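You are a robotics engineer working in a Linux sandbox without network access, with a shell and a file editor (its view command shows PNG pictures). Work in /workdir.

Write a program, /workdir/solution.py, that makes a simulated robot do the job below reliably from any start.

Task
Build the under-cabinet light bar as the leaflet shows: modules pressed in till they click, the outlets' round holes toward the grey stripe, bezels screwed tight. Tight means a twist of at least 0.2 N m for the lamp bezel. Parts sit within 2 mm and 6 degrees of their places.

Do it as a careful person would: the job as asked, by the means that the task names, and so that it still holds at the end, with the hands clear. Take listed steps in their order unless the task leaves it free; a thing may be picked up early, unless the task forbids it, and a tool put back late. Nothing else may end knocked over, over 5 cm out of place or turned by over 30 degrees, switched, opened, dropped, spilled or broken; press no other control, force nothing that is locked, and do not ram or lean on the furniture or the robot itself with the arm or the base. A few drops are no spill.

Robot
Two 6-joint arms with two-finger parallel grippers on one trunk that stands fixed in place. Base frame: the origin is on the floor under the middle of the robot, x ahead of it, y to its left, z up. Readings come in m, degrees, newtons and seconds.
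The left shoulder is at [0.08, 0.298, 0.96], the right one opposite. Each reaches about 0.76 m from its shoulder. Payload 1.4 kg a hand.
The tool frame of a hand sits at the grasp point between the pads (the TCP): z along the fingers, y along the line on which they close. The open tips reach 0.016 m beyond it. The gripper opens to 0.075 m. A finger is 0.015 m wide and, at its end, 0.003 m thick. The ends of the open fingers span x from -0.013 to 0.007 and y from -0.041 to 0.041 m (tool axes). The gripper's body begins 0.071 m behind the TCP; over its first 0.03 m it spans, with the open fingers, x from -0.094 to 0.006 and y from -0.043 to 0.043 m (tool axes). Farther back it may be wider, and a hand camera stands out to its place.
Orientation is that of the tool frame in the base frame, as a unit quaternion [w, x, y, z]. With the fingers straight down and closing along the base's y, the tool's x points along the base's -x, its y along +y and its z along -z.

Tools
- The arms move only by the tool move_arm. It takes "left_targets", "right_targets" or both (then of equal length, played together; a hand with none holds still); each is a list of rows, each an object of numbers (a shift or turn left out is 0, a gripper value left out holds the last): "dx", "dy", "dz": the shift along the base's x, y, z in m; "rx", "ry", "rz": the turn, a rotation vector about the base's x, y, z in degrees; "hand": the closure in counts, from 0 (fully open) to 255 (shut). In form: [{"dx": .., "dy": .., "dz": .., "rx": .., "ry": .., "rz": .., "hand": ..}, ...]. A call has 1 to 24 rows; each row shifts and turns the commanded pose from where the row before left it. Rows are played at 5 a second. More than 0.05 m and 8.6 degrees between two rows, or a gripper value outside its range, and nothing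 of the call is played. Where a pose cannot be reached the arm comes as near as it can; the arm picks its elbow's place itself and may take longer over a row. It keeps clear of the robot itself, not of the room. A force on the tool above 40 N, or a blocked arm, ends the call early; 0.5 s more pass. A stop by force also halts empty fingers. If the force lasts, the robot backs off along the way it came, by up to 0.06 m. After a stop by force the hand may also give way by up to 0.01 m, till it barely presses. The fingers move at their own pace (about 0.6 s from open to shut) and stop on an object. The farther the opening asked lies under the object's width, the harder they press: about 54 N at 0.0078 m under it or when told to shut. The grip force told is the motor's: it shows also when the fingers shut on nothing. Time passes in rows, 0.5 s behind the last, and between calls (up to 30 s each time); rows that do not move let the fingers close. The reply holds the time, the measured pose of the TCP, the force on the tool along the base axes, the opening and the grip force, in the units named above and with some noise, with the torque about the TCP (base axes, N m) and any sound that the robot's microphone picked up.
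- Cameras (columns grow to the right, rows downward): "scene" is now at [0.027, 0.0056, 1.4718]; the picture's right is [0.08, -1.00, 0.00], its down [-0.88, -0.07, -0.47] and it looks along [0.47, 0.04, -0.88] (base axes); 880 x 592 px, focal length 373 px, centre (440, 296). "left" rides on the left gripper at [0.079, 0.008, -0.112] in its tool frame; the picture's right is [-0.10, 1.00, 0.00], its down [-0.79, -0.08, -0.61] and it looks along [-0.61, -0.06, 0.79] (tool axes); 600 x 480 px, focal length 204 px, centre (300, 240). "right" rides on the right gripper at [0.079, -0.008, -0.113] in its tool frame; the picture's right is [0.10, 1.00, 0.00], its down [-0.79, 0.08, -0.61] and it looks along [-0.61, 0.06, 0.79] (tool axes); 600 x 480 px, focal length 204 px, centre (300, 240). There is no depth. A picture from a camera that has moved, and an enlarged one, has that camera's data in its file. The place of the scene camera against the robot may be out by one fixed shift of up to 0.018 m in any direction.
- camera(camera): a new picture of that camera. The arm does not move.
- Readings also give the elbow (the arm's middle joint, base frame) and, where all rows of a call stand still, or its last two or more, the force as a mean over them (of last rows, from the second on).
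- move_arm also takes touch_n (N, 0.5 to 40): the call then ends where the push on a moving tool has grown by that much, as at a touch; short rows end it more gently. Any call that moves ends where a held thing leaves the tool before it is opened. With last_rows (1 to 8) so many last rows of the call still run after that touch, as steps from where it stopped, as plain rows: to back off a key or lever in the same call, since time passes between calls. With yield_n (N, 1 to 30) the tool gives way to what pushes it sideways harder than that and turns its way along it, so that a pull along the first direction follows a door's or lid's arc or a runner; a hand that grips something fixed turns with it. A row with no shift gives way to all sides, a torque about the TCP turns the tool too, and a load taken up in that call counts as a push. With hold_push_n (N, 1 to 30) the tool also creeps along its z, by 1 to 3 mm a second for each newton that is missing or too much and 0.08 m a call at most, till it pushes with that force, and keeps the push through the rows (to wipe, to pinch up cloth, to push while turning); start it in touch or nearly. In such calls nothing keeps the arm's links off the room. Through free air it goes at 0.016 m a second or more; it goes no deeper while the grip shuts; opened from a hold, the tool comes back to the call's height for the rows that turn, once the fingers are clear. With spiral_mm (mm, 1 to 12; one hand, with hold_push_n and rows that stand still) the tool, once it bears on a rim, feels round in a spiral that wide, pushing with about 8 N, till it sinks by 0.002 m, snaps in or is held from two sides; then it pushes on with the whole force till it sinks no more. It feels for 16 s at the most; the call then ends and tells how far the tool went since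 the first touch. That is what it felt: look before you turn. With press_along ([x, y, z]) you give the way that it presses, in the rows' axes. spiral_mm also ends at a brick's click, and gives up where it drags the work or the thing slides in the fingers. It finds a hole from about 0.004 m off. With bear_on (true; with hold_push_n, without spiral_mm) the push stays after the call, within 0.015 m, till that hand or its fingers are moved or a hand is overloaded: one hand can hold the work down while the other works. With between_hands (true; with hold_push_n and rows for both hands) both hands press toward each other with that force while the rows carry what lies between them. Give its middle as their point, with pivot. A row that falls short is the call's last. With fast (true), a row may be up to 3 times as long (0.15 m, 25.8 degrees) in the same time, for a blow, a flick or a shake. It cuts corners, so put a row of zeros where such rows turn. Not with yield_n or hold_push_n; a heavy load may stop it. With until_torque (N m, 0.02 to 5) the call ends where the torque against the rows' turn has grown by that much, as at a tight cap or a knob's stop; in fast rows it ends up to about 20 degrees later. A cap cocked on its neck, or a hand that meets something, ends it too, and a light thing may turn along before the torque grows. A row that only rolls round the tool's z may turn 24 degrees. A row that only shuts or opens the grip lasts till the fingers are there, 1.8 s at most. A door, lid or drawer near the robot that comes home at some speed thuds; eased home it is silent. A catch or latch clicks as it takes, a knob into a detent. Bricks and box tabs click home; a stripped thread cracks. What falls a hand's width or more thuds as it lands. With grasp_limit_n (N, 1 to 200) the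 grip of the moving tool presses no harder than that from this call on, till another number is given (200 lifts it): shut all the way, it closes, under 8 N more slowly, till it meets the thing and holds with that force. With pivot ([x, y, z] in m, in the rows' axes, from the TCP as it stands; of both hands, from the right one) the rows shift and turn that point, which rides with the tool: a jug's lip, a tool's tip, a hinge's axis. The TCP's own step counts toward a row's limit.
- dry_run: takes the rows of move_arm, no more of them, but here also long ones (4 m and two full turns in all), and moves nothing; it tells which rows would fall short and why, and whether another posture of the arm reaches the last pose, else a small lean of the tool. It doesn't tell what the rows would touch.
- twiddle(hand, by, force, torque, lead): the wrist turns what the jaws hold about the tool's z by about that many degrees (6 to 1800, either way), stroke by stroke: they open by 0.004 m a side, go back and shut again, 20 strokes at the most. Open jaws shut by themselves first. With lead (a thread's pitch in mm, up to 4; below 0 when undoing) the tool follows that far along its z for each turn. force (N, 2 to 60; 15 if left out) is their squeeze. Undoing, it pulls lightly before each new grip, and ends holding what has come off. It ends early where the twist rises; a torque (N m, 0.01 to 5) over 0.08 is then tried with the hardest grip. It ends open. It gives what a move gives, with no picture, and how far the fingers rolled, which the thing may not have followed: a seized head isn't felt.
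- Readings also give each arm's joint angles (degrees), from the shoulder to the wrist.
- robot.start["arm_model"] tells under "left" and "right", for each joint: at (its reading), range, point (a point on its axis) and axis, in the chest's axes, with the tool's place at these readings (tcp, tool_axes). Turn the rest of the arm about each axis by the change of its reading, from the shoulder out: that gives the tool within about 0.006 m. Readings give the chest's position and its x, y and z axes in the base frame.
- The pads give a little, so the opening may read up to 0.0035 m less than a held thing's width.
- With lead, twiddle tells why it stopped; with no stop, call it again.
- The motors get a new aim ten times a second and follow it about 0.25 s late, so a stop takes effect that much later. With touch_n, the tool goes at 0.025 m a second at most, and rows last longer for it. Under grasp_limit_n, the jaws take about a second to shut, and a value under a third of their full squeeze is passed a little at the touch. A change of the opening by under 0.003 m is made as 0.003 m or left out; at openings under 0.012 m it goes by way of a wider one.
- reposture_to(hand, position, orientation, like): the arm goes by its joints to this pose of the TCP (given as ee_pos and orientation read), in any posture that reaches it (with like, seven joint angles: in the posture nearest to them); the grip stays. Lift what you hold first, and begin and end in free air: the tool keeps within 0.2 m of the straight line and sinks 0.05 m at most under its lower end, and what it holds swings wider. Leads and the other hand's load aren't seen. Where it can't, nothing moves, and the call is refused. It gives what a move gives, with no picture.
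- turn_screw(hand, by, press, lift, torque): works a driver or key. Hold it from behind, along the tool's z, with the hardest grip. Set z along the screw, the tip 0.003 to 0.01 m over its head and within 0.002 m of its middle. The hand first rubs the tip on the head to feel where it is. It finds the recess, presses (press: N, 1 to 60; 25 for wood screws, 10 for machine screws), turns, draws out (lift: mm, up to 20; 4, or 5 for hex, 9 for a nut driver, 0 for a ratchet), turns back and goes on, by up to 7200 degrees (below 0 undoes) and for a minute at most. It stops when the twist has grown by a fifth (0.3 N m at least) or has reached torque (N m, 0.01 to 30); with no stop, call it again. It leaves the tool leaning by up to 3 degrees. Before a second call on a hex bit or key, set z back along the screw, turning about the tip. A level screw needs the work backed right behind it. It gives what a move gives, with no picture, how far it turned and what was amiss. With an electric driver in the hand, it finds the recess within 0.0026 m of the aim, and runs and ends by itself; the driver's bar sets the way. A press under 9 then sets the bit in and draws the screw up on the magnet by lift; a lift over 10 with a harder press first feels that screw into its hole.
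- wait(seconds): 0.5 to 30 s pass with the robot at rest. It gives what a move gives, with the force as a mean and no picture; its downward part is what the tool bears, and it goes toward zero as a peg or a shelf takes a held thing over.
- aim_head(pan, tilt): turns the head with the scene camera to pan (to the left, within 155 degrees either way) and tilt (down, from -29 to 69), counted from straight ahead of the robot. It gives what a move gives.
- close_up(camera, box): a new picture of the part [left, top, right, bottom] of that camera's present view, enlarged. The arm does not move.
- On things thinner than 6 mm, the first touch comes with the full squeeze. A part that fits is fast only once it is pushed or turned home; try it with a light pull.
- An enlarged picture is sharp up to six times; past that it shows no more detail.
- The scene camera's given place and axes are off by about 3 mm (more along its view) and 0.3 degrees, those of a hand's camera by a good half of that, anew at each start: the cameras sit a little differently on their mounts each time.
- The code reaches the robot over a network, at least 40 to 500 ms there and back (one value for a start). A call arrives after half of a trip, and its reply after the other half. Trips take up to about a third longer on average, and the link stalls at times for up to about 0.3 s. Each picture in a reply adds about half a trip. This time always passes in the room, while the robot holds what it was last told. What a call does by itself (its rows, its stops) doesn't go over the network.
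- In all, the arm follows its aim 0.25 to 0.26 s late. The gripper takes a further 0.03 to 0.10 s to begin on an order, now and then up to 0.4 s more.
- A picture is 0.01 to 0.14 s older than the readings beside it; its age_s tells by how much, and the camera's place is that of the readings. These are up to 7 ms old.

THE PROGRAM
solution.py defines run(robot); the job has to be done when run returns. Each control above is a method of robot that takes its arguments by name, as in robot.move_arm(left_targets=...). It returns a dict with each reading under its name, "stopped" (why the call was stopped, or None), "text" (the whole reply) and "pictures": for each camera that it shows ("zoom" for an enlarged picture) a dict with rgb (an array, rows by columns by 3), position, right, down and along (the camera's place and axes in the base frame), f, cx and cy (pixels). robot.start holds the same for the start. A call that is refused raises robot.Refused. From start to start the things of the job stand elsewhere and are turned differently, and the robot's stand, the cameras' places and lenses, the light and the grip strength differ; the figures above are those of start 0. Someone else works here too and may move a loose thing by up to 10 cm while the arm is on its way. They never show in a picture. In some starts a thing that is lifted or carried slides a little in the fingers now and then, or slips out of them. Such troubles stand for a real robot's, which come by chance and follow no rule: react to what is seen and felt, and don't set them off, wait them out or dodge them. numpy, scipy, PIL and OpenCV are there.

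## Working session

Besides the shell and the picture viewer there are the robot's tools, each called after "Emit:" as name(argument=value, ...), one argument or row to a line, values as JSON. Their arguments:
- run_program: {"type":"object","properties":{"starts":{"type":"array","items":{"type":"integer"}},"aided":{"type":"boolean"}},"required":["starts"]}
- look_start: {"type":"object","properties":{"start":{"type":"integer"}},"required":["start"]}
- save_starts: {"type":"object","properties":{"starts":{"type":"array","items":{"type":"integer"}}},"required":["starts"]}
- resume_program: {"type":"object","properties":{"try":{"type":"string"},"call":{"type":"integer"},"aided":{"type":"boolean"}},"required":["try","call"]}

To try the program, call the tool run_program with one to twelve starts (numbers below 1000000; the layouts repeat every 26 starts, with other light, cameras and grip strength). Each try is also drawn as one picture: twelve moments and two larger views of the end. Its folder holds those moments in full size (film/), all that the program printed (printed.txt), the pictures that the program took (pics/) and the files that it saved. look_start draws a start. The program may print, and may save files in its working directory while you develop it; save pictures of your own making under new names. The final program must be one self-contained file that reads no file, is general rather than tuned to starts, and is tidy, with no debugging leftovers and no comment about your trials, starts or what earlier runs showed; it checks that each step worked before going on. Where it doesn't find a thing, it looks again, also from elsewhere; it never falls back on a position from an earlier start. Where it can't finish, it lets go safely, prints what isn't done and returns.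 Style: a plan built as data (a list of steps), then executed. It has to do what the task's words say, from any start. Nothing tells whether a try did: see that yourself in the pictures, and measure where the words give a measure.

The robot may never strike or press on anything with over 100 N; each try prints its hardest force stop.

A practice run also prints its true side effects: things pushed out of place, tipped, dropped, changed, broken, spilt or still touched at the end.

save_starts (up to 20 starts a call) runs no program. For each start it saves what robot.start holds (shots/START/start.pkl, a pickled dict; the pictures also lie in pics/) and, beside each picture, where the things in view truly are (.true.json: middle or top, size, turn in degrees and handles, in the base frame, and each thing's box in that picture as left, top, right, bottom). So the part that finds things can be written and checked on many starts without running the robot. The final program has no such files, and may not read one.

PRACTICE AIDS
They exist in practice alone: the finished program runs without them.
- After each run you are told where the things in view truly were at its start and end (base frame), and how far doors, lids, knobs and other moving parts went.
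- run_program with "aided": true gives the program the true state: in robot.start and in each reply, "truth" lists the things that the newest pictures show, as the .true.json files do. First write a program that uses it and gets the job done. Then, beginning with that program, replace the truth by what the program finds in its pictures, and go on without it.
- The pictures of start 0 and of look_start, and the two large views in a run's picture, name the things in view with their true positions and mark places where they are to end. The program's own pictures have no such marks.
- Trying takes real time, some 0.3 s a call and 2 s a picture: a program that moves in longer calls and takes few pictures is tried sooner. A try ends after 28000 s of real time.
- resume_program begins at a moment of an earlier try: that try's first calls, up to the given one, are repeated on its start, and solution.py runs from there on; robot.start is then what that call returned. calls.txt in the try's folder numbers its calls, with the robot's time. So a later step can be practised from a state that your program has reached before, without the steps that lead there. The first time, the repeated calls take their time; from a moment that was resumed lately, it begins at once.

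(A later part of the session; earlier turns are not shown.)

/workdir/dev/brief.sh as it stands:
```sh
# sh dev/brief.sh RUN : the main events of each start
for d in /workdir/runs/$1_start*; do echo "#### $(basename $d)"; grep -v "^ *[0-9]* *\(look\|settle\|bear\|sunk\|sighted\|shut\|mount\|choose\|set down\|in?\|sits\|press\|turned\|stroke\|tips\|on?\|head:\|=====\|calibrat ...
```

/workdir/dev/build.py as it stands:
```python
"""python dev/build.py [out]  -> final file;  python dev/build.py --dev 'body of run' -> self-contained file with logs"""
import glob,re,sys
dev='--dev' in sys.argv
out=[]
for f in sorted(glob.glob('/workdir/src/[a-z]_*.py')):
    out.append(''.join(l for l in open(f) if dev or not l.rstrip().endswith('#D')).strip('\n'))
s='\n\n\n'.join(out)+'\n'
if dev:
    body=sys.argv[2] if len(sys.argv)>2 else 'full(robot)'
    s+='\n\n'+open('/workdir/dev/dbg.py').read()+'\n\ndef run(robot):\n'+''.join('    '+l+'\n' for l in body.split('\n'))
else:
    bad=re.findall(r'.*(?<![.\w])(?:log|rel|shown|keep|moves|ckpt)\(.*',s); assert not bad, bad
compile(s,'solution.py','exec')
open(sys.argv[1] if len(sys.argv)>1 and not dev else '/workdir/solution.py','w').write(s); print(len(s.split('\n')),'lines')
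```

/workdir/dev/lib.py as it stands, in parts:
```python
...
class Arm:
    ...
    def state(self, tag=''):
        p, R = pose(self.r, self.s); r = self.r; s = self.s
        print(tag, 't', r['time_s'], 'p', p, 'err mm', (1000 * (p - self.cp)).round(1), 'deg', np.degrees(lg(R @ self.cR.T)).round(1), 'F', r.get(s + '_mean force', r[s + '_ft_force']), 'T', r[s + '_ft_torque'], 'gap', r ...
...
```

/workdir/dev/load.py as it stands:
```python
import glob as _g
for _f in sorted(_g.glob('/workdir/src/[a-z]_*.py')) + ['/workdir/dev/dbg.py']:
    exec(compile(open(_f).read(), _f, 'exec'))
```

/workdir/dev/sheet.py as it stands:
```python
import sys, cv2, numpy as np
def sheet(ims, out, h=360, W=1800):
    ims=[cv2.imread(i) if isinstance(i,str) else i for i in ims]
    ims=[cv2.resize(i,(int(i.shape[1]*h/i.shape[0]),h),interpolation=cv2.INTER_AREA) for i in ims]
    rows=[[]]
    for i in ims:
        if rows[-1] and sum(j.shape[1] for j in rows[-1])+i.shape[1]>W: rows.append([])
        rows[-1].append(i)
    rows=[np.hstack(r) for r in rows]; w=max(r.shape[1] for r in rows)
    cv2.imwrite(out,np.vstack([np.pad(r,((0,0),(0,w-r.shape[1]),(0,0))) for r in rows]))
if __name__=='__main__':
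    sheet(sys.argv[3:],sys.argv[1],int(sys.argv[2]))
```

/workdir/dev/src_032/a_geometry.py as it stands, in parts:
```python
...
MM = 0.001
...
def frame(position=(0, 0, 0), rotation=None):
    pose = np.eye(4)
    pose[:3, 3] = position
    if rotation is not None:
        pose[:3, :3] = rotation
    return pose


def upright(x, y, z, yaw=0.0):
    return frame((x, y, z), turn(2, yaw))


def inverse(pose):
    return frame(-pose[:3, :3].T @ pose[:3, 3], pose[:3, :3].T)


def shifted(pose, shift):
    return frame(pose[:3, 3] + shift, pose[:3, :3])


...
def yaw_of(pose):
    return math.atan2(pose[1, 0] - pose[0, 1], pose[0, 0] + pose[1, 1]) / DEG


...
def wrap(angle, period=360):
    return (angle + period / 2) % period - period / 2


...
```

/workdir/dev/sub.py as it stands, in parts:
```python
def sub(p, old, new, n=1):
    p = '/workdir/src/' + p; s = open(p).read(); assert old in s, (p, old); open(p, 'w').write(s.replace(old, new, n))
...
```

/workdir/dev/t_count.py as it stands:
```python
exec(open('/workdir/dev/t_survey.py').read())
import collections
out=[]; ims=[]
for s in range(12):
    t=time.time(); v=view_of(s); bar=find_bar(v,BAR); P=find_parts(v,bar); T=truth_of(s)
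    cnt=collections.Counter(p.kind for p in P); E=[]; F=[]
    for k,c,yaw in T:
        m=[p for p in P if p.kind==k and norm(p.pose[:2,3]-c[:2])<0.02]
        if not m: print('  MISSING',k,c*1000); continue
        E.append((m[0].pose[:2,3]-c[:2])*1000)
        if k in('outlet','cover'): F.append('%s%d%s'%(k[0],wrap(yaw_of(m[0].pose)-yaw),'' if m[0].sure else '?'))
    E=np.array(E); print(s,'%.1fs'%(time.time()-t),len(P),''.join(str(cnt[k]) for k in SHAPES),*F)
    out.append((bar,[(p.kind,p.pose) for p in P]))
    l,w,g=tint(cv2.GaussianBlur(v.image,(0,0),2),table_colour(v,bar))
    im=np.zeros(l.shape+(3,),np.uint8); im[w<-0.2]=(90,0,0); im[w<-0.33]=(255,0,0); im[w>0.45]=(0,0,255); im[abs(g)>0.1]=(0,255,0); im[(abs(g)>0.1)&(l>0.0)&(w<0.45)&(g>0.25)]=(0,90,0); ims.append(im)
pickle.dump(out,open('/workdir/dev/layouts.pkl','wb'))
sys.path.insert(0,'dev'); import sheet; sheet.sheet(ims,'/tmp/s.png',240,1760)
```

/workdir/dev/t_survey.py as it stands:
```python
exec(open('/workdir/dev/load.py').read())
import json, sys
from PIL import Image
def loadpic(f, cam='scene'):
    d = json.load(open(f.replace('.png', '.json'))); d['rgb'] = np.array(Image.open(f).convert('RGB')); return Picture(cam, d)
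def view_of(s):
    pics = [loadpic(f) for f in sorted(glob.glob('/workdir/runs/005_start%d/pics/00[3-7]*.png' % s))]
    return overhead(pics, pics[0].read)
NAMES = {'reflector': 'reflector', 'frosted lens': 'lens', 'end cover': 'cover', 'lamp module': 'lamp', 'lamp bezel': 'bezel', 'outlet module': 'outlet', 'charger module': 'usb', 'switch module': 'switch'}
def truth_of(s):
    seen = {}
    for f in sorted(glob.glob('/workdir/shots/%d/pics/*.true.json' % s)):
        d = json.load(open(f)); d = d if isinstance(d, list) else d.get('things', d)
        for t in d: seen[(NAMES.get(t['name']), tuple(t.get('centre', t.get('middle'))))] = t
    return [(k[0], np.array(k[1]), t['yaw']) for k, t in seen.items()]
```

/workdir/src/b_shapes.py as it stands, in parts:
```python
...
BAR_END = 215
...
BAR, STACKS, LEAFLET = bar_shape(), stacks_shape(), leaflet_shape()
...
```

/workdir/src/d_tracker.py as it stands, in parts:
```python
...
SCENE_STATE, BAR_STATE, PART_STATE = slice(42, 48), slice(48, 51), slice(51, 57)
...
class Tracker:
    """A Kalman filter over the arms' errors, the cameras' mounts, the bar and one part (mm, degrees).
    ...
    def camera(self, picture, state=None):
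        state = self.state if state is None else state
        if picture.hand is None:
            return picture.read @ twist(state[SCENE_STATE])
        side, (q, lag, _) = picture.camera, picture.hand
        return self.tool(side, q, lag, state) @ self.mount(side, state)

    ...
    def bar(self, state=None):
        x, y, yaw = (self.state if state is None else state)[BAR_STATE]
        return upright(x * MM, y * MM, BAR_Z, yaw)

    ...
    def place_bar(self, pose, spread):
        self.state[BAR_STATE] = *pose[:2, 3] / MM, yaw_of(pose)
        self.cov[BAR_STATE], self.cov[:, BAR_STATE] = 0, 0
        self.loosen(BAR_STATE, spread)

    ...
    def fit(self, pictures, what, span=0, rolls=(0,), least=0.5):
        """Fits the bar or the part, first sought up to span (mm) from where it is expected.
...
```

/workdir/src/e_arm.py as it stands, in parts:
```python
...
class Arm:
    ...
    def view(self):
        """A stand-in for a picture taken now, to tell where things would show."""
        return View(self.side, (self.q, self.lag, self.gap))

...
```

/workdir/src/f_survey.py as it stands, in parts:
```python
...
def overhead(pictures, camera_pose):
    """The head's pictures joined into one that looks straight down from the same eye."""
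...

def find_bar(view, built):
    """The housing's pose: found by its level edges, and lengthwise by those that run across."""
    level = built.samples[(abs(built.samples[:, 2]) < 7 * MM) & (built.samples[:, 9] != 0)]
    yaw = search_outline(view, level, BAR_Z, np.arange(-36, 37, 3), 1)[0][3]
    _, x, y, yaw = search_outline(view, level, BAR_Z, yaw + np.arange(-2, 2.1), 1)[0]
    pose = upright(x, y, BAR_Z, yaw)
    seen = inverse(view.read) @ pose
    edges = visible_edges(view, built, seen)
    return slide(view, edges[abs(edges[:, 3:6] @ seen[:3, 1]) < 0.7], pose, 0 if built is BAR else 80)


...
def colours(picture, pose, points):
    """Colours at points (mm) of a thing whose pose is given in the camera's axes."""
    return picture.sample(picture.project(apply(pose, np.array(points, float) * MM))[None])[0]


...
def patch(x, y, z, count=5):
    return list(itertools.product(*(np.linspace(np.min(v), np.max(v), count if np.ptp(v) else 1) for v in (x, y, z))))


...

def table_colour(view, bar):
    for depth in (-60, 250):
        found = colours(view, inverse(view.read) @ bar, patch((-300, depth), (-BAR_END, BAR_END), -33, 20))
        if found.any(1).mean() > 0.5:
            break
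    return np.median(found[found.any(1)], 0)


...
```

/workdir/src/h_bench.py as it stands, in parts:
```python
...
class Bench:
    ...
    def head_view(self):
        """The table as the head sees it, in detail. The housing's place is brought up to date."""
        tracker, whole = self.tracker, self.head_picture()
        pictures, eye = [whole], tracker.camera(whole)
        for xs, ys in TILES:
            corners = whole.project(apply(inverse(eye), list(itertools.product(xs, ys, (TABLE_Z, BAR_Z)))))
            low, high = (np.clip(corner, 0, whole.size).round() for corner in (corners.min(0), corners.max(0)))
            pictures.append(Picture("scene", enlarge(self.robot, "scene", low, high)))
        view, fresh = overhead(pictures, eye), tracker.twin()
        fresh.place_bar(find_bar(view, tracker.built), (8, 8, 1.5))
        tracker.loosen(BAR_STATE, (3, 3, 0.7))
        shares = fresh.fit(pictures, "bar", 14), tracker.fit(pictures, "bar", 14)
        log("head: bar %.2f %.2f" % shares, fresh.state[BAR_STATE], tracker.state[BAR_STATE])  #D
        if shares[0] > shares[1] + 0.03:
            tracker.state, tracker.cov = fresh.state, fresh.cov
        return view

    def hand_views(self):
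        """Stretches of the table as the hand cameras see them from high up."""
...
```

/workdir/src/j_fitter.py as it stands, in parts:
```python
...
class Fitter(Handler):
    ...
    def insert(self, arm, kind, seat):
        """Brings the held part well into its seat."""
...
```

View /tmp/s.png

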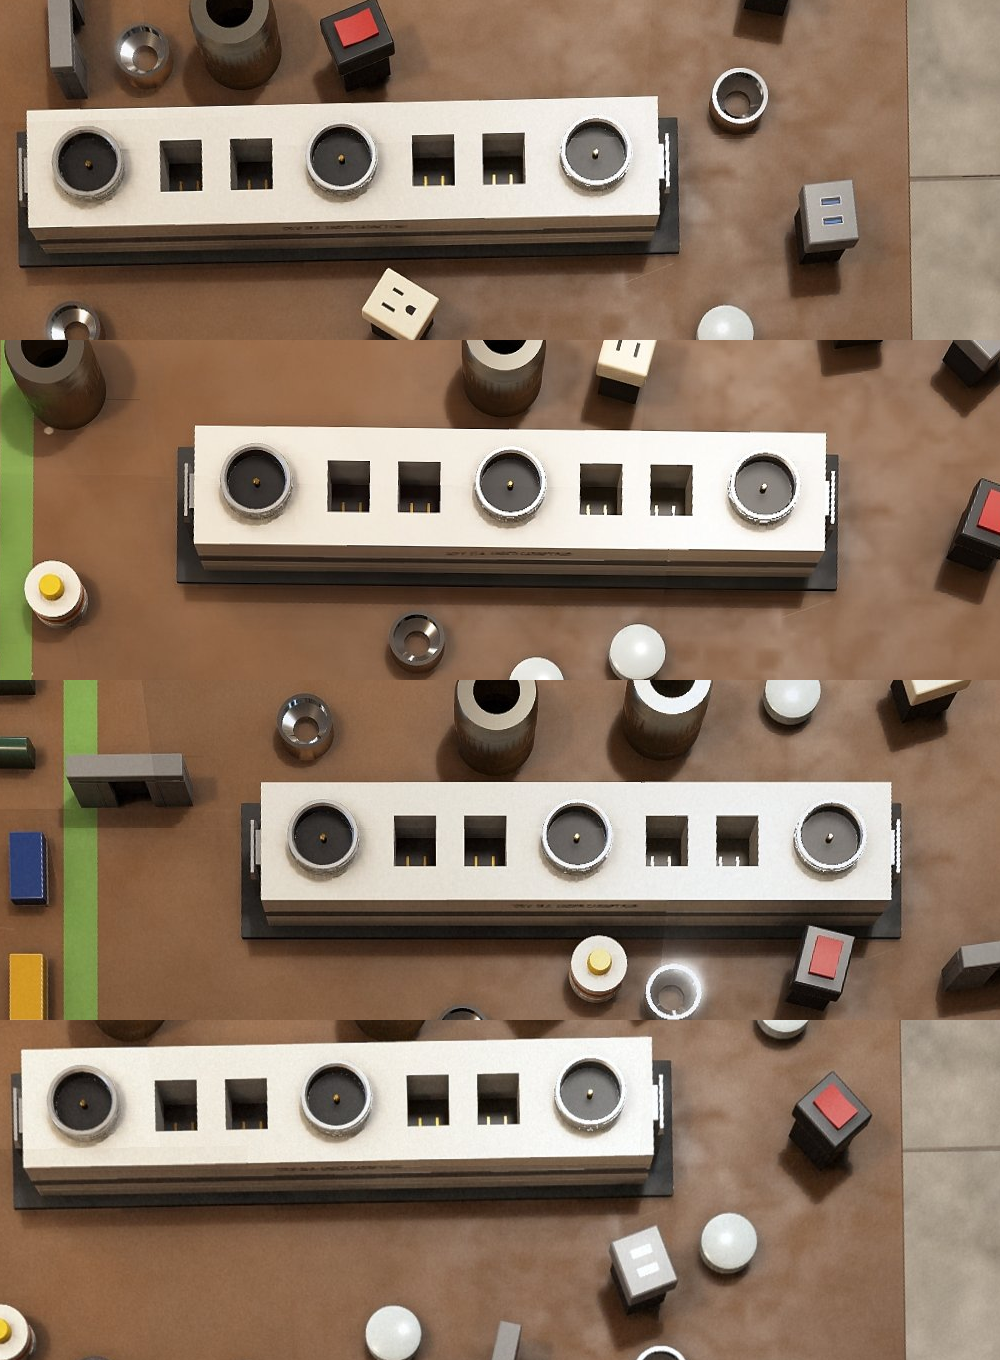

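```bash
cd /workdir; cat > dev/t_stripe.py <<'EOF'
exec(open('/workdir/dev/t_survey.py').read())
for s in range(12):
    v=view_of(s); tr=Tracker(); bar=find_bar(v,BAR)
    pics=[loadpic(f) for f in sorted(glob.glob('/workdir/runs/005_start%d/pics/00[3-7]*.png' % s))]
    tr.place_bar(bar,(8,8,1.5)); sh=tr.fit(pics,'bar',14)
    v=overhead(pics,tr.camera(pics[0])); seen=inverse(v.read)@tr.bar()
    prof=[np.median(colours(v,seen,patch(-40,(-200,200),z,40)).mean(1)) for z in range(-3,-31,-2)]
    print(s,'%.2f'%sh,np.round(prof).astype(int))
EOF
python dev/t_stripe.py
```

```text
0 0.94 [100  97  95  93  97  80  48  47  72  84  81  75  71  56]
1 0.89 [83 83 79 77 80 68 38 37 61 71 68 61 58 46]
2 0.90 [92 90 85 86 90 73 46 44 69 80 78 72 65 51]
3 0.92 [93 95 94 93 93 78 45 43 72 84 82 73 71 54]
4 0.90 [86 85 82 82 86 71 41 39 66 77 73 65 62 47]
5 0.89 [82 84 80 79 82 69 41 37 62 74 70 62 60 45]
6 0.90 [92 89 87 86 88 71 44 42 67 78 74 68 65 49]
7 0.94 [93 92 88 84 90 76 46 44 71 81 79 70 65 51]
8 0.93 [102 101  98  96  98  81  50  50  78  87  84  76  71  54]
9 0.94 [92 91 88 88 90 75 46 44 69 80 80 72 66 53]
10 0.95 [90 91 89 88 91 76 45 43 71 82 80 71 68 53]
11 0.93 [91 90 88 85 87 71 46 44 67 77 74 67 64 49]
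```

```bash
cd /workdir; cat > /tmp/e4.py <<'EOF'
import sys; sys.path.insert(0,'/workdir/dev')
from sub import *
sub('f_survey.py', '''def find_bar(view, built):
    """The housing's pose: found by its level edges, and lengthwise by those that run across."""''', '''def find_bar(view, built, about=0.0):
    """The housing's pose, turned about so: found by its level edges, and lengthwise by those that run across."""''')
sub('f_survey.py', 'np.arange(-36, 37, 3), 1)[0][3]', 'about + np.arange(-36, 37, 3), 1)[0][3]')
sub('f_survey.py', '''def table_colour(view, bar):
    for depth in (-60, 250):
        found = colours(view, inverse(view.read) @ bar, patch((-300, depth), (-BAR_END, BAR_END), -33, 20))
''', '''def yaw_by_stripe(view, bar):
    """The housing's yaw at which its x points away from the grey stripe."""
    yaw = wrap(yaw_of(bar), 180)
    seen = inverse(view.read) @ upright(*bar[:3, 3], yaw)
    side = [np.median(colours(view, seen, patch(-40, (-200, 200), z, 40))) for z in range(-22, -7)]
    return yaw if min(side) < 0.8 * np.median(side) else yaw + 180


def table_colour(view, bar):
    seen = inverse(view.read) @ frame(bar[:3, 3])
    for depth in (-60, 250):
        found = colours(view, seen, patch((-300, depth), (-BAR_END, BAR_END), -33, 20))
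''')
sub('h_bench.py', 'find_bar(view, tracker.built), (8, 8, 1.5))', 'find_bar(view, tracker.built, round(yaw_of(tracker.bar()))), (8, 8, 1.5))')
sub('h_bench.py', '''            tracker.state, tracker.cov = fresh.state, fresh.cov
''', '''            tracker.state, tracker.cov = fresh.state, fresh.cov
        if tracker.built is BAR:
            tracker.state[BAR_STATE][2] = yaw_by_stripe(view, tracker.bar())
''')
EOF
python /tmp/e4.py; cat >> dev/t_stripe.py <<'EOF'
    for dx in (-3,0,3):
        b=shifted(tr.bar(),(dx*MM,0,0)); seen=inverse(v.read)@b
        side=[np.median(colours(v,seen,patch(-40,(-200,200),z,40))) for z in range(-22,-7)]
        print('    %.2f %.1f'%(min(side)/np.median(side),yaw_by_stripe(v,b)),end='')
    print()
EOF
python dev/t_stripe.py | grep "^  "; python dev/t_count.py; python dev/build.py --dev
```

```text
    0.61 0.0    0.52 0.0    0.46 0.0
    0.59 -0.1    0.49 -0.1    0.44 -0.1
    0.61 0.1    0.52 0.1    0.49 0.1
    0.57 0.4    0.49 0.4    0.44 0.4
    0.60 -0.0    0.49 -0.0    0.46 -0.0
    0.60 0.0    0.52 0.0    0.45 0.0
    0.61 0.0    0.53 0.0    0.48 0.0
    0.57 0.2    0.52 0.2    0.49 0.2
    0.59 0.3    0.53 0.3    0.48 0.3
    0.59 0.4    0.51 0.4    0.47 0.4
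    0.56 -0.1    0.50 -0.1    0.46 -0.1
    0.63 -0.1    0.55 -0.1    0.47 -0.1
0 6.7s 18 21123333 c-89 c-90 o-90 o89?
1 6.5s 18 21123333 c-90? c-89 o-89 o-90
2 6.3s 18 21123333 c-89 c-90 o-89 o-88
3 6.4s 18 21123333 c-89 c-89 o-89 o-88
4 6.3s 18 21123333 c-91 c-90 o-90 o-88
5 6.5s 18 21123333 c-89 c-91 o-89 o-90
6 6.8s 18 21123333 c-90 c-90 o-91 o-91
7 6.3s 18 21123333 c-91 c-91 o-89 o-89
8 6.7s 18 21123333 c-89 c-88 o-89 o-90?
9 6.8s 20 31133333 c-88? c-89 o-90 o-89
10 6.7s 18 21123333 c-90 c-90 o-88 o-91
11 6.3s 18 21123333 c-90 c-89 o-89 o-91
2488 lines
```

Emit:
run_program(
  starts=[6,8,10,11],
)

```text
start 6: the program ran to its end; ended at 1894 s after 1208 calls; force stops 0; side effects: none; picture: runs/034_start6/film.png
truly, at the start (base frame, m): reflector middle [0.355, 0.156, 0.746], turned 138.0 degrees; frosted lens middle [0.565, -0.238, 0.746], turned -150.0 degrees; reflector middle [0.336, -0.002, 0.746], turned -99.0 degrees; frosted lens middle [0.304, 0.084, 0.746], turned 94.0 degrees; reflector middle [0.265, -0.239, 0.746], turned -69.0 degrees; frosted lens middle [0.427, -0.003, 0.746], turned -47.0 degrees; end cover middle [0.662, -0.097, 0.755], turned 155.0 degrees; end cover middle [0.24, 0.252, 0.755], turned 30.0 degrees; lamp module middle [0.4, 0.371, 0.75], turned 112.0 degrees; lamp bezel middle [0.63, 0.309, 0.759], turned -22.0 degrees; lamp module middle [0.433, 0.269, 0.75], turned -172.0 degrees; lamp bezel middle [0.533, 0.387, 0.759], turned 91.0 degrees; lamp module middle [0.429, 0.137, 0.75], turned 18.0 degrees; lamp bezel middle [0.637, 0.079, 0.759], turned -77.0 degrees; outlet module middle [0.634, 0.181, 0.756], turned 24.0 degrees; outlet module middle [0.628, -0.009, 0.756], turned 27.0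 degrees
truly, at the end (base frame, m): frosted lens middle [0.526, -0.098, 0.802], turned -141.0 degrees; frosted lens middle [0.532, 0.245, 0.802], turned 124.0 degrees; frosted lens middle [0.528, 0.074, 0.802], turned -44.0 degrees; end cover middle [0.524, -0.149, 0.758], turned -91.0 degrees; end cover middle [0.532, 0.298, 0.758], turned 89.0 degrees; lamp bezel middle [0.528, 0.074, 0.793], turned -46.0 degrees; lamp bezel middle [0.531, 0.246, 0.793], turned 72.0 degrees; lamp bezel middle [0.525, -0.098, 0.793], turned -100.0 degrees; outlet module middle [0.53, 0.184, 0.768], turned -91.0 degrees; outlet module middle [0.529, 0.136, 0.768], turned -91.0 degrees; charger module middle [0.527, 0.012, 0.768], turned -90.0 degrees; switch module middle [0.526, -0.036, 0.768], turned -91.0 degrees; blue border tile middle [0.437, 0.511, 0.745], turned -2.0 degrees; yellow border tile middle [0.437, 0.567, 0.745], turned -1.0 degrees; yellow border tile middle [0.438, 0.455, 0.745], turned 0.0 degrees; blue border tile middle [0.437, 0.623, 0.745], turned 2.0 degrees

start 8: the program ran to its end; ended at 1774 s after 1189 calls; force stops 0; side effects: none; picture: runs/034_start8/film.png
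truly, at the start (base frame, m): reflector middle [0.668, 0.25, 0.746], turned -131.0 degrees; frosted lens middle [0.642, -0.305, 0.746], turned -177.0 degrees; reflector middle [0.374, 0.147, 0.746], turned 82.0 degrees; frosted lens middle [0.395, -0.029, 0.746], turned -177.0 degrees; reflector middle [0.437, 0.223, 0.746], turned 96.0 degrees; frosted lens middle [0.453, -0.214, 0.746], turned -43.0 degrees; end cover middle [0.686, -0.187, 0.755], turned -167.0 degrees; end cover middle [0.486, 0.315, 0.755], turned 42.0 degrees; lamp module middle [0.371, 0.076, 0.75], turned 92.0 degrees; lamp bezel middle [0.611, 0.329, 0.759], turned 11.0 degrees; lamp module middle [0.312, 0.25, 0.75], turned 32.0 degrees; lamp bezel middle [0.687, -0.052, 0.759], turned 136.0 degrees; lamp module middle [0.467, 0.055, 0.75], turned 76.0 degrees; lamp bezel middle [0.77, 0.321, 0.759], turned -50.0 degrees; outlet module middle [0.304, -0.051, 0.756], turned 117.0 degrees; outlet module middle [0.418, -0.108, 0.756], turned -115.0 degrees
truly, at the end (base frame, m): frosted lens middle [0.573, -0.151, 0.802], turned -155.0 degrees; reflector middle [0.573, -0.15, 0.794], turned 44.0 degrees; frosted lens middle [0.574, 0.193, 0.802], turned -147.0 degrees; frosted lens middle [0.572, 0.022, 0.802], turned -33.0 degrees; end cover middle [0.573, -0.202, 0.758], turned -90.0 degrees; end cover middle [0.574, 0.245, 0.758], turned 90.0 degrees; lamp bezel middle [0.573, 0.193, 0.793], turned 5.0 degrees; lamp bezel middle [0.572, -0.151, 0.793], turned 146.0 degrees; lamp module middle [0.572, -0.151, 0.783], turned 56.0 degrees; lamp bezel middle [0.573, 0.021, 0.793], turned -86.0 degrees; outlet module middle [0.573, 0.083, 0.768], turned -90.0 degrees; outlet module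 middle [0.573, 0.131, 0.768], turned -90.0 degrees; charger module middle [0.572, -0.041, 0.768], turned -90.0 degrees; switch module middle [0.572, -0.089, 0.768], turned -90.0 degrees; yellow border tile middle [0.487, 0.517, 0.745], turned -1.0 degrees; blue border tile middle [0.487, 0.573, 0.745], turned 2.0 degrees

start 10: the program ran to its end; ended at 1087 s after 725 calls; force stops 0; side effects: none; picture: runs/034_start10/film.png
truly, at the start (base frame, m): reflector middle [0.455, -0.077, 0.746], turned 36.0 degrees; frosted lens middle [0.679, -0.235, 0.746], turned 166.0 degrees; reflector middle [0.443, 0.024, 0.746], turned -179.0 degrees; frosted lens middle [0.376, -0.152, 0.746], turned -19.0 degrees; reflector middle [0.467, -0.24, 0.746], turned -130.0 degrees; frosted lens middle [0.458, -0.164, 0.746], turned -80.0 degrees; end cover middle [0.464, -0.347, 0.755], turned 137.0 degrees; end cover middle [0.353, 0.188, 0.755], turned -35.0 degrees; lamp module middle [0.433, 0.22, 0.75], turned -37.0 degrees; lamp bezel middle [0.764, 0.196, 0.759], turned -109.0 degrees; lamp module middle [0.328, 0.061, 0.75], turned 130.0 degrees; lamp bezel middle [0.674, 0.088, 0.759], turned -80.0 degrees; lamp module middle [0.409, 0.368, 0.75], turned 167.0 degrees; lamp bezel middle [0.679, -0.004, 0.759], turned -75.0 degrees; outlet module middle [0.687, -0.093, 0.756], turned -111.0 degrees; outlet module middle [0.477, 0.096, 0.756], turned 141.0 degrees
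truly, at the end (base frame, m): reflector middle [0.455, -0.077, 0.746], turned 36.0 degrees; frosted lens middle [0.679, -0.235, 0.746], turned 166.0 degrees; reflector middle [0.443, 0.024, 0.746], turned -179.0 degrees; frosted lens middle [0.376, -0.152, 0.746], turned -19.0 degrees; reflector middle [0.467, -0.24, 0.746], turned -130.0 degrees; frosted lens middle [0.458, -0.164, 0.746], turned -80.0 degrees; end cover middle [0.574, -0.253, 0.758], turned -90.0 degrees; end cover middle [0.576, 0.193, 0.758], turned 89.0 degrees; lamp module middle [0.575, -0.03, 0.783], turned -59.0 degrees; lamp bezel middle [0.764, 0.196, 0.759], turned -109.0 degrees; lamp module middle [0.574, -0.202, 0.784], turned 88.0 degrees; lamp bezel middle [0.674, 0.088, 0.759], turned -80.0 degrees; lamp module middle [0.576, 0.142, 0.784], turned 134.0 degrees; lamp bezel middle [0.679, -0.004, 0.759], turned -75.0 degrees; outlet module middle [0.575, 0.032, 0.768], turned -91.0 degrees; outlet module middle [0.575, 0.08, 0.768], turned -91.0 degrees

start 11: the program ran to its end; ended at 395 s after 257 calls; force stops 0; side effects: none; picture: runs/034_start11/film.png
truly, at the start (base frame, m): reflector middle [0.317, 0.037, 0.746], turned 18.0 degrees; frosted lens middle [0.628, -0.189, 0.746], turned 37.0 degrees; reflector middle [0.437, -0.118, 0.746], turned 120.0 degrees; frosted lens middle [0.267, -0.171, 0.746], turned -97.0 degrees; reflector middle [0.362, -0.219, 0.746], turned -98.0 degrees; frosted lens middle [0.616, -0.308, 0.746], turned -143.0 degrees; end cover middle [0.732, -0.317, 0.755], turned -71.0 degrees; end cover middle [0.487, 0.261, 0.755], turned 48.0 degrees; lamp module middle [0.424, 0.027, 0.75], turned -56.0 degrees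; lamp bezel middle [0.283, 0.124, 0.759], turned -77.0 degrees; lamp module middle [0.248, 0.219, 0.75], turned 18.0 degrees; lamp bezel middle [0.565, 0.257, 0.759], turned 0.0 degrees; lamp module middle [0.384, 0.126, 0.75], turned -65.0 degrees; lamp bezel middle [0.539, -0.341, 0.759], turned 8.0 degrees; outlet module middle [0.639, 0.037, 0.756], turned -63.0 degrees; outlet module middle [0.34, -0.082, 0.756], turned -164.0 degrees
truly, at the end (base frame, m): reflector middle [0.317, 0.037, 0.746], turned 18.0 degrees; frosted lens middle [0.628, -0.189, 0.746], turned 37.0 degrees; reflector middle [0.437, -0.118, 0.746], turned 120.0 degrees; frosted lens middle [0.267, -0.171, 0.746], turned -97.0 degrees; reflector middle [0.362, -0.219, 0.746], turned -98.0 degrees; frosted lens middle [0.616, -0.308, 0.746], turned -143.0 degrees; end cover middle [0.525, -0.253, 0.758], turned -90.0 degrees; end cover middle [0.526, 0.193, 0.758], turned 90.0 degrees; lamp module middle [0.424, 0.027, 0.75], turned -56.0 degrees; lamp bezel middle [0.283, 0.124, 0.759], turned -77.0 degrees; lamp module middle [0.248, 0.219, 0.75], turned 18.0 degrees; lamp bezel middle [0.565, 0.257, 0.759], turned 0.0 degrees; lamp module middle [0.384, 0.126, 0.75], turned -65.0 degrees; lamp bezel middle [0.539, -0.341, 0.759], turned 8.0 degrees; outlet module middle [0.639, 0.037, 0.756], turned -63.0 degrees; outlet module middle [0.384, -0.051, 0.756], turned -137.0 degrees
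```

```bash
cd /workdir; sh dev/brief.sh 034 190; python dev/stats.py 034
```

```text
#### 034_start10
  30 survey 18 cover(370,181)? cover(471,-353) outlet(702,-105) outlet(494,87) usb(709,-364) switch(572,-384) lamp(344,54) lamp(452,212) lamp(430,361) reflector(477,-248) reflector(468,-85) 
second outlet: the outlet isn't where it was
 225 survey 15 outlet(675,-202) usb(705,-369) switch(568,-389) lamp(345,53) lamp(454,208) lamp(434,358) reflector(467,-88) reflector(474,-251) reflector(458,12) lens(468,-175) lens(387,-160)
 526 gather bezel [693.7 -22.5] 10.982397849245128 1005.5073987600155
left reflector: the bezel isn't between the fingers
 549 survey 9 reflector(473,-254) reflector(466,-90) reflector(457,10) lens(385,-162) lens(466,-177) lens(685,-255) bezel(692,-25) bezel(690,66) bezel(784,172)
 549 gather bezel [692.3 -25.2] 7.319880560660218 1005.5072285121178
left reflector: the bezel isn't between the fingers
 572 survey 9 reflector(473,-254) reflector(466,-90) reflector(457,10) lens(466,-178) lens(385,-162) lens(684,-255) bezel(692,-26) bezel(689,66) bezel(784,172)
 572 gather bezel [692.3 -26.2] 6.65821252009899 1005.5071487119304
left reflector: the bezel isn't between the fingers
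 594 survey 9 reflector(472,-254) reflector(466,-91) reflector(457,10) lens(466,-178) lens(384,-163) lens(684,-256) bezel(692,-26) bezel(690,65) bezel(784,171)
 594 gather bezel [692.3 -26.6] 6.606334795554384 1005.5071202605108
left reflector: the bezel isn't between the fingers
 617 survey 9 reflector(472,-254) reflector(466,-91) reflector(457,10) lens(466,-178) lens(384,-163) lens(684,-256) bezel(692,-26) bezel(690,65) bezel(784,171)
 617 gather bezel [692.3 -26.5] 6.6089740008458815 1005.5071214380557
left reflector: the bezel isn't between the fingers
 640 survey 9 reflector(472,-255) reflector(465,-92) reflector(457,10) lens(466,-178) lens(384,-163) lens(684,-257) bezel(692,-26) bezel(689,65) bezel(784,171)
 640 gather bezel [692.3 -26.5] 6.608515947831762 1005.500509702541
left reflector: the bezel isn't between the fingers
 663 survey 9 reflector(472,-255) reflector(465,-92) reflector(457,10) lens(466,-178) lens(384,-163) lens(684,-257) bezel(692,-26) bezel(689,65) bezel(784,171)
 663 gather bezel [692.3 -26.5] 6.609745666541592 1005.5005099014153
left reflector: the bezel isn't between the fingers
 686 survey 9 reflector(472,-255) reflector(465,-92) reflector(457,10) lens(466,-178) lens(384,-163) lens(684,-257) bezel(692,-26) bezel(689,65) bezel(784,171)
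 686 gather bezel [692.3 -26.5] 6.610517321104595 1005.5005100001864
left reflector: the bezel isn't between the fingers
 709 survey 9 reflector(472,-255) reflector(465,-92) reflector(457,10) lens(466,-178) lens(384,-163) lens(684,-257) bezel(692,-26) bezel(689,65) bezel(784,171)
 709 gather bezel [692.3 -26.5] 6.611293867420013 1005.5005100659508
left reflector: the bezel isn't between the fingers
 725 GAVE UP
0:34@30 1:132@90 2:217@146 3:299@203 t1:317@213 4:426@285 5:525@350 6:590@404 7:641@444 8:706@490 9:752@526 t2:766@535 t3:805@558 t4:841@580 t5:880@603 t6:918@626 t7:956@649 t8:995@672 t9:1033@695 t10:1072@718 
#### 034_start11
  30 survey 18 cover(488,259) cover(733,-317) outlet(342,-82) outlet(640,36) usb(707,-396) switch(368,-364) lamp(251,218) lamp(426,26) lamp(386,126) reflector(364,-219) reflector(439,-118) r
 156   ** stopped in row 6 (left hand): the held thing left the tool; the commanded pose is now the measured one
first outlet: the left arm was stopped: stopped in row 6 (left hand): the held thing left the tool; the commanded pose is now the measured one
 157 LOST outlet [339.5 -75.7 805.5   0.1  -0.1 108.3]
 168 survey 15 outlet(639,37) usb(706,-396) switch(367,-362) lamp(249,219) lamp(425,27) lamp(385,127) reflector(438,-116) reflector(363,-217) reflector(317,38) lens(267,-169) lens(615,-306) 
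 169   ** left hand out of reach, approached as far as the arm can: row 12 (row 12: joint 4 at its end (1 is at the shoulder); short by 0.012 m and 2.0 degrees)
first outlet: the left arm didn't get where it was sent
 180 survey 15 outlet(639,37) usb(706,-396) switch(367,-362) lamp(249,219) lamp(385,127) lamp(425,27) reflector(438,-116) reflector(363,-217) reflector(317,38) lens(267,-169) lens(616,-306) 
 181   ** left hand out of reach, approached as far as the arm can: row 12 (row 12: joint 4 at its end (1 is at the shoulder); short by 0.012 m and 2.0 degrees)
first outlet: the left arm didn't get where it was sent
 192 survey 15 outlet(639,37) usb(706,-396) switch(367,-362) lamp(249,219) lamp(385,127) lamp(425,27) reflector(438,-116) reflector(363,-217) reflector(317,38) lens(267,-169) lens(616,-306) 
 193   ** left hand out of reach, approached as far as the arm can: row 12 (row 12: joint 4 at its end (1 is at the shoulder); short by 0.035 m and 5.0 degrees)
first outlet: the left arm didn't get where it was sent
 204 survey 15 outlet(639,37) usb(706,-396) switch(367,-362) lamp(249,219) lamp(385,127) lamp(425,27) reflector(438,-116) reflector(362,-217) reflector(317,38) lens(267,-169) lens(616,-306) 
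 205   ** left hand out of reach, approached as far as the arm can: row 13 (row 13: joint 4 at its end (1 is at the shoulder); short by 0.036 m and 5.0 degrees)
first outlet: the left arm didn't get where it was sent
 216 survey 15 outlet(639,37) usb(706,-396) switch(367,-362) lamp(249,219) lamp(385,127) lamp(425,27) reflector(438,-116) reflector(362,-217) reflector(317,38) lens(267,-169) lens(616,-306) 
 217   ** left hand out of reach, approached as far as the arm can: row 13 (row 13: joint 4 at its end (1 is at the shoulder); short by 0.035 m and 5.0 degrees)
first outlet: the left arm didn't get where it was sent
 228 survey 15 outlet(639,37) usb(706,-396) switch(367,-362) lamp(249,219) lamp(385,127) lamp(425,27) reflector(438,-116) reflector(362,-217) reflector(317,38) lens(267,-169) lens(616,-306) 
 229   ** left hand out of reach, approached as far as the arm can: row 12 (row 12: joint 4 at its end (1 is at the shoulder); short by 0.012 m and 2.0 degrees)
first outlet: the left arm didn't get where it was sent
 240 survey 15 outlet(639,37) usb(706,-396) switch(367,-362) lamp(249,219) lamp(385,127) lamp(425,27) reflector(438,-116) reflector(362,-217) reflector(317,38) lens(267,-169) lens(616,-306) 
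 241   ** left hand out of reach, approached as far as the arm can: row 12 (row 12: joint 4 at its end (1 is at the shoulder); short by 0.023 m and 3.0 degrees)
first outlet: the left arm didn't get where it was sent
 252 survey 15 outlet(639,37) usb(706,-396) switch(367,-362) lamp(249,219) lamp(385,127) lamp(425,27) reflector(438,-116) reflector(362,-217) reflector(317,38) lens(267,-169) lens(616,-306) 
 253   ** left hand out of reach, approached as far as the arm can: row 13 (row 13: joint 4 at its end (1 is at the shoulder); short by 0.035 m and 5.0 degrees)
first outlet: the left arm didn't get where it was sent
 257 GAVE UP
0:36@30 1:113@84 2:193@140 t1:220@156 t2:244@169 t3:265@181 t4:285@193 t5:305@205 t6:326@217 t7:346@229 t8:366@241 t9:387@253 
#### 034_start6
  30 survey 18 cover(651,-92) cover(226,252) outlet(622,186) outlet(617,-4) usb(646,-250) switch(377,-93) lamp(419,272) lamp(386,374) lamp(416,139) reflector(342,158) reflector(254,-235) ref
  40   ** stopped in row 5 (left hand): the held thing left the tool; the commanded pose is now the measured one
left end cover: the left arm was stopped: stopped in row 5 (left hand): the held thing left the tool; the commanded pose is now the measured one
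  41 LOST cover [223.2 253.8 764.5  -0.1   0.2 -58.8]
  52 survey 18 cover(651,-92) cover(229,254) outlet(620,185) outlet(616,-4) usb(646,-251) switch(377,-93) lamp(385,373) lamp(419,272) lamp(416,140) reflector(342,158) reflector(254,-237) ref
 747   line up 71.97893970030447 -30.021060299695538 9
 754   pinched 38.2
 760   pinched 38.2
 794   line up 22.12795965986255 -79.87204034013745 12
 805   pinched 47.0
 814   pinched 38.6
 850   line up 90.44574086790244 -11.55425913209756 9
 860   pinched 38.2
 865   pinched 38.4
1208 FINISHED
0:37@30 t1:64@40 1:211@156 2:327@232 3:457@319 4:581@402 5:644@445 6:699@483 7:758@525 8:809@565 9:874@608 10:926@645 11:972@680 12:1025@715 13:1098@764 14:1174@818 15:1249@869 16:1463@978 17:1666@1085 18:1879@1202 
#### 034_start8
  30 survey 18 cover(484,320) cover(691,-178) outlet(307,-46) outlet(421,-102)? usb(518,-273) switch(354,-113) lamp(310,253) lamp(372,81) lamp(468,61) reflector(373,152) reflector(435,227) r
 239   ** stopped in row 1 (left hand): the arm was blocked (hand on something outside); the commanded pose is now the measured one
left reflector: the reflector isn't where it was
 507 survey 9 reflector(399,317) reflector(371,154) reflector(665,261) lens(396,-21) lens(458,-204) lens(649,-293) bezel(689,-39) bezel(606,340) bezel(765,335)
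 650   line up 41.8965315441764 -60.1034684558236 18
 659   pinched 38.4
 662   pinched 38.6
 698   line up 73.36034235333372 -10.63965764666628 42
 708   pinched 38.6
 711   pinched 38.6
 746   line up 69.49579582968661 -32.504204170313386 24
 755   pinched 38.1
 759   pinched 38.4
middle bezel: the bezel isn't between the fingers
 897 survey 2 bezel(688,-39) bezel(764,335)
middle bezel: the bezel isn't between the fingers
 919 survey 2 bezel(688,-39) bezel(764,335)
1189 FINISHED
0:35@30 1:101@79 2:210@156 3:317@240 4:372@279 5:430@324 6:475@360 7:532@402 8:586@445 9:644@487 t1:662@495 10:721@540 11:766@576 12:823@617 13:894@666 14:963@715 15:1033@769 16:1220@875 t2:1234@884 t3:1271@906 17:1537@1056 18:1763@1184 
## 034_start10
lcov:TTis rcov:TTis fout:TTis sout: sout:TTis Umod:TTis(1.5 -0.1 0.2 1) sswi:Tiis llam:Tis mlam:Tis rlam:Tis lref: lref: lref: lref: lref: lref: lref: lref: lref:
## 034_start11
lcov:TTis(-0.2 0.5 1.0 2) rcov:TTis fout:T
## 034_start6
lcov:T lcov:Tiiiiis(-0.0 1.2 -0.4 1) rcov:TTTis(0.1 -0.1 -1.6 0) fout:TTisp sout:TTiis Umod:Tis sswi:Tis llam:Tis mlam:Tis rlam:Tis lref:Tis mref:Tis rref:Tis llen:Tis mlen:Tis rlen:Tis lbez:Ti!1073!1079s(-0.5 -0.8 1.2 0) mbez:Ti!1071!1075s rbez:Ti!1074!1086s
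## 034_start8
lcov:Tiis(-0.2 1.1 0.6 3) rcov:TTiis fout:TTis(0.3 0.3 2.6 3)p sout:Tis(0.2 0.0 2.2 2) Umod:Tiis sswi:Tis llam:Tis mlam:Tis rlam:Tis lref: lref:Tis mref:Tis rref:Tis llen:Tis mlen:Tis rlen:Tis(1.1 1.7 -2.0 1)s lbez:Ti!1067!1074s mbez: mbez: mbez:TTi!1088!1104s rbez:TTi!1069!1083s
part 423 [0.64, 0.77, 0.83] 0.00 10:580 lref; 0.00 10:603 lref; 0.00 10:626 lref; 0.00 10:649 lref; 0.00 10:672 lref; 0.00 10:695 lref; 0.00 10:718 lref; 0.02 8:495 lref; 0.16 10:535 lref; 0.16 10:558 lref;
bar 258 [0.73, 0.83, 0.87] 0.00 11:92 rcov; 0.00 8:247 sout; 0.00 8:881 mbez; 0.00 8:902 mbez; 0.00 8:924 mbez; 0.62 10:293 Umod; 0.62 8:546 mref; 0.69 6:616 lref; 0.71 6:165 rcov; 0.71 6:651 mref;
```

```bash
cd /workdir; grep -A14 "^ 526 gather" runs/034_start10/out.txt | cut -c1-170; grep -A14 "^ 572 gather" runs/034_start10/out.txt | cut -c1-170; ls runs/034_start10/fits | sed -n '/^05[2-8]/p' | tr '\n' ' '; python dev/sheet.py /tmp/s.png 480 runs/034_start10/fits/053[1-5]_look.jpg runs/034_start10/fits/057[7-9]_look.jpg runs/034_start10/fits/0580_look.jpg
```

```text
 526 gather bezel [693.7 -22.5] 10.982397849245128 1005.5073987600155
 532   look 0.84 [-2.6 -3.6  0.1  0.   0.   0. ] bar 0.87 [587.3 -46.5  -1.9]
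 532   sighted bezel [-2.6 -3.6  0.1  0.   0.   0. ] facing 1.00
 532   settle [ 2.9  5.7 16.1]
 533   settle [ 0.8  0.7 -3.6]
 535   look 0.16 [-2.6 -3.6  0.1  0.   0.   0. ]
left reflector: the bezel isn't between the fingers
 535 CKPT t2 t=766
 549 head: bar 0.90 0.90 [588.1 -47.6  -2. ] [588.  -47.6  -2. ]
 549 survey 9 reflector(473,-254) reflector(466,-90) reflector(457,10) lens(385,-162) lens(466,-177) lens(685,-255) bezel(692,-25) bezel(690,66) bezel(784,172)
 549 ===== left reflector
 549 gather bezel [692.3 -25.2] 7.319880560660218 1005.5072285121178
 555   look 0.80 [-0.6 -2.9  0.   0.   0.   0. ] bar 0.94 [587.8 -47.8  -2.1]
 555   sighted bezel [-0.6 -2.9  0.   0.   0.   0. ] facing 1.00
 555   settle [ 4.3 -0.1 19. ]
 572 gather bezel [692.3 -26.2] 6.65821252009899 1005.5071487119304
 578   look 0.86 [-0.7 -0.5  0.1  0.   0.   0. ] bar 0.89 [587.6 -48.3  -2.1]
 578   sighted bezel [-0.7 -0.5  0.1  0.   0.   0. ] facing 1.00
 578   settle [-3.1 -0.3  2.5]
 580   look 0.00 [-0.7 -0.5  0.1  0.   0.   0. ]
left reflector: the bezel isn't between the fingers
 580 CKPT t4 t=841
 594 head: bar 0.90 0.90 [587.6 -48.3  -2.1] [587.6 -48.3  -2.1]
 594 survey 9 reflector(472,-254) reflector(466,-91) reflector(457,10) lens(466,-178) lens(384,-163) lens(684,-256) bezel(692,-26) bezel(690,65) bezel(784,171)
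 594 ===== left reflector
 594 gather bezel [692.3 -26.6] 6.606334795554384 1005.5071202605108
 600   look 0.83 [-0.8 -1.2  0.   0.   0.   0. ] bar 0.94 [587.6 -48.3  -2.1]
 600   sighted bezel [-0.8 -1.2  0.   0.   0.   0. ] facing 1.00
 600   settle [ 2.5  2.7 18.8]
 601   settle [1.3 2.4 4.1]
0526_look.jpg 0532_look.jpg 0535_look.jpg 0549_survey.jpg 0555_look.jpg 0558_look.jpg 0572_survey.jpg 0578_look.jpg 0580_look.jpg 
```

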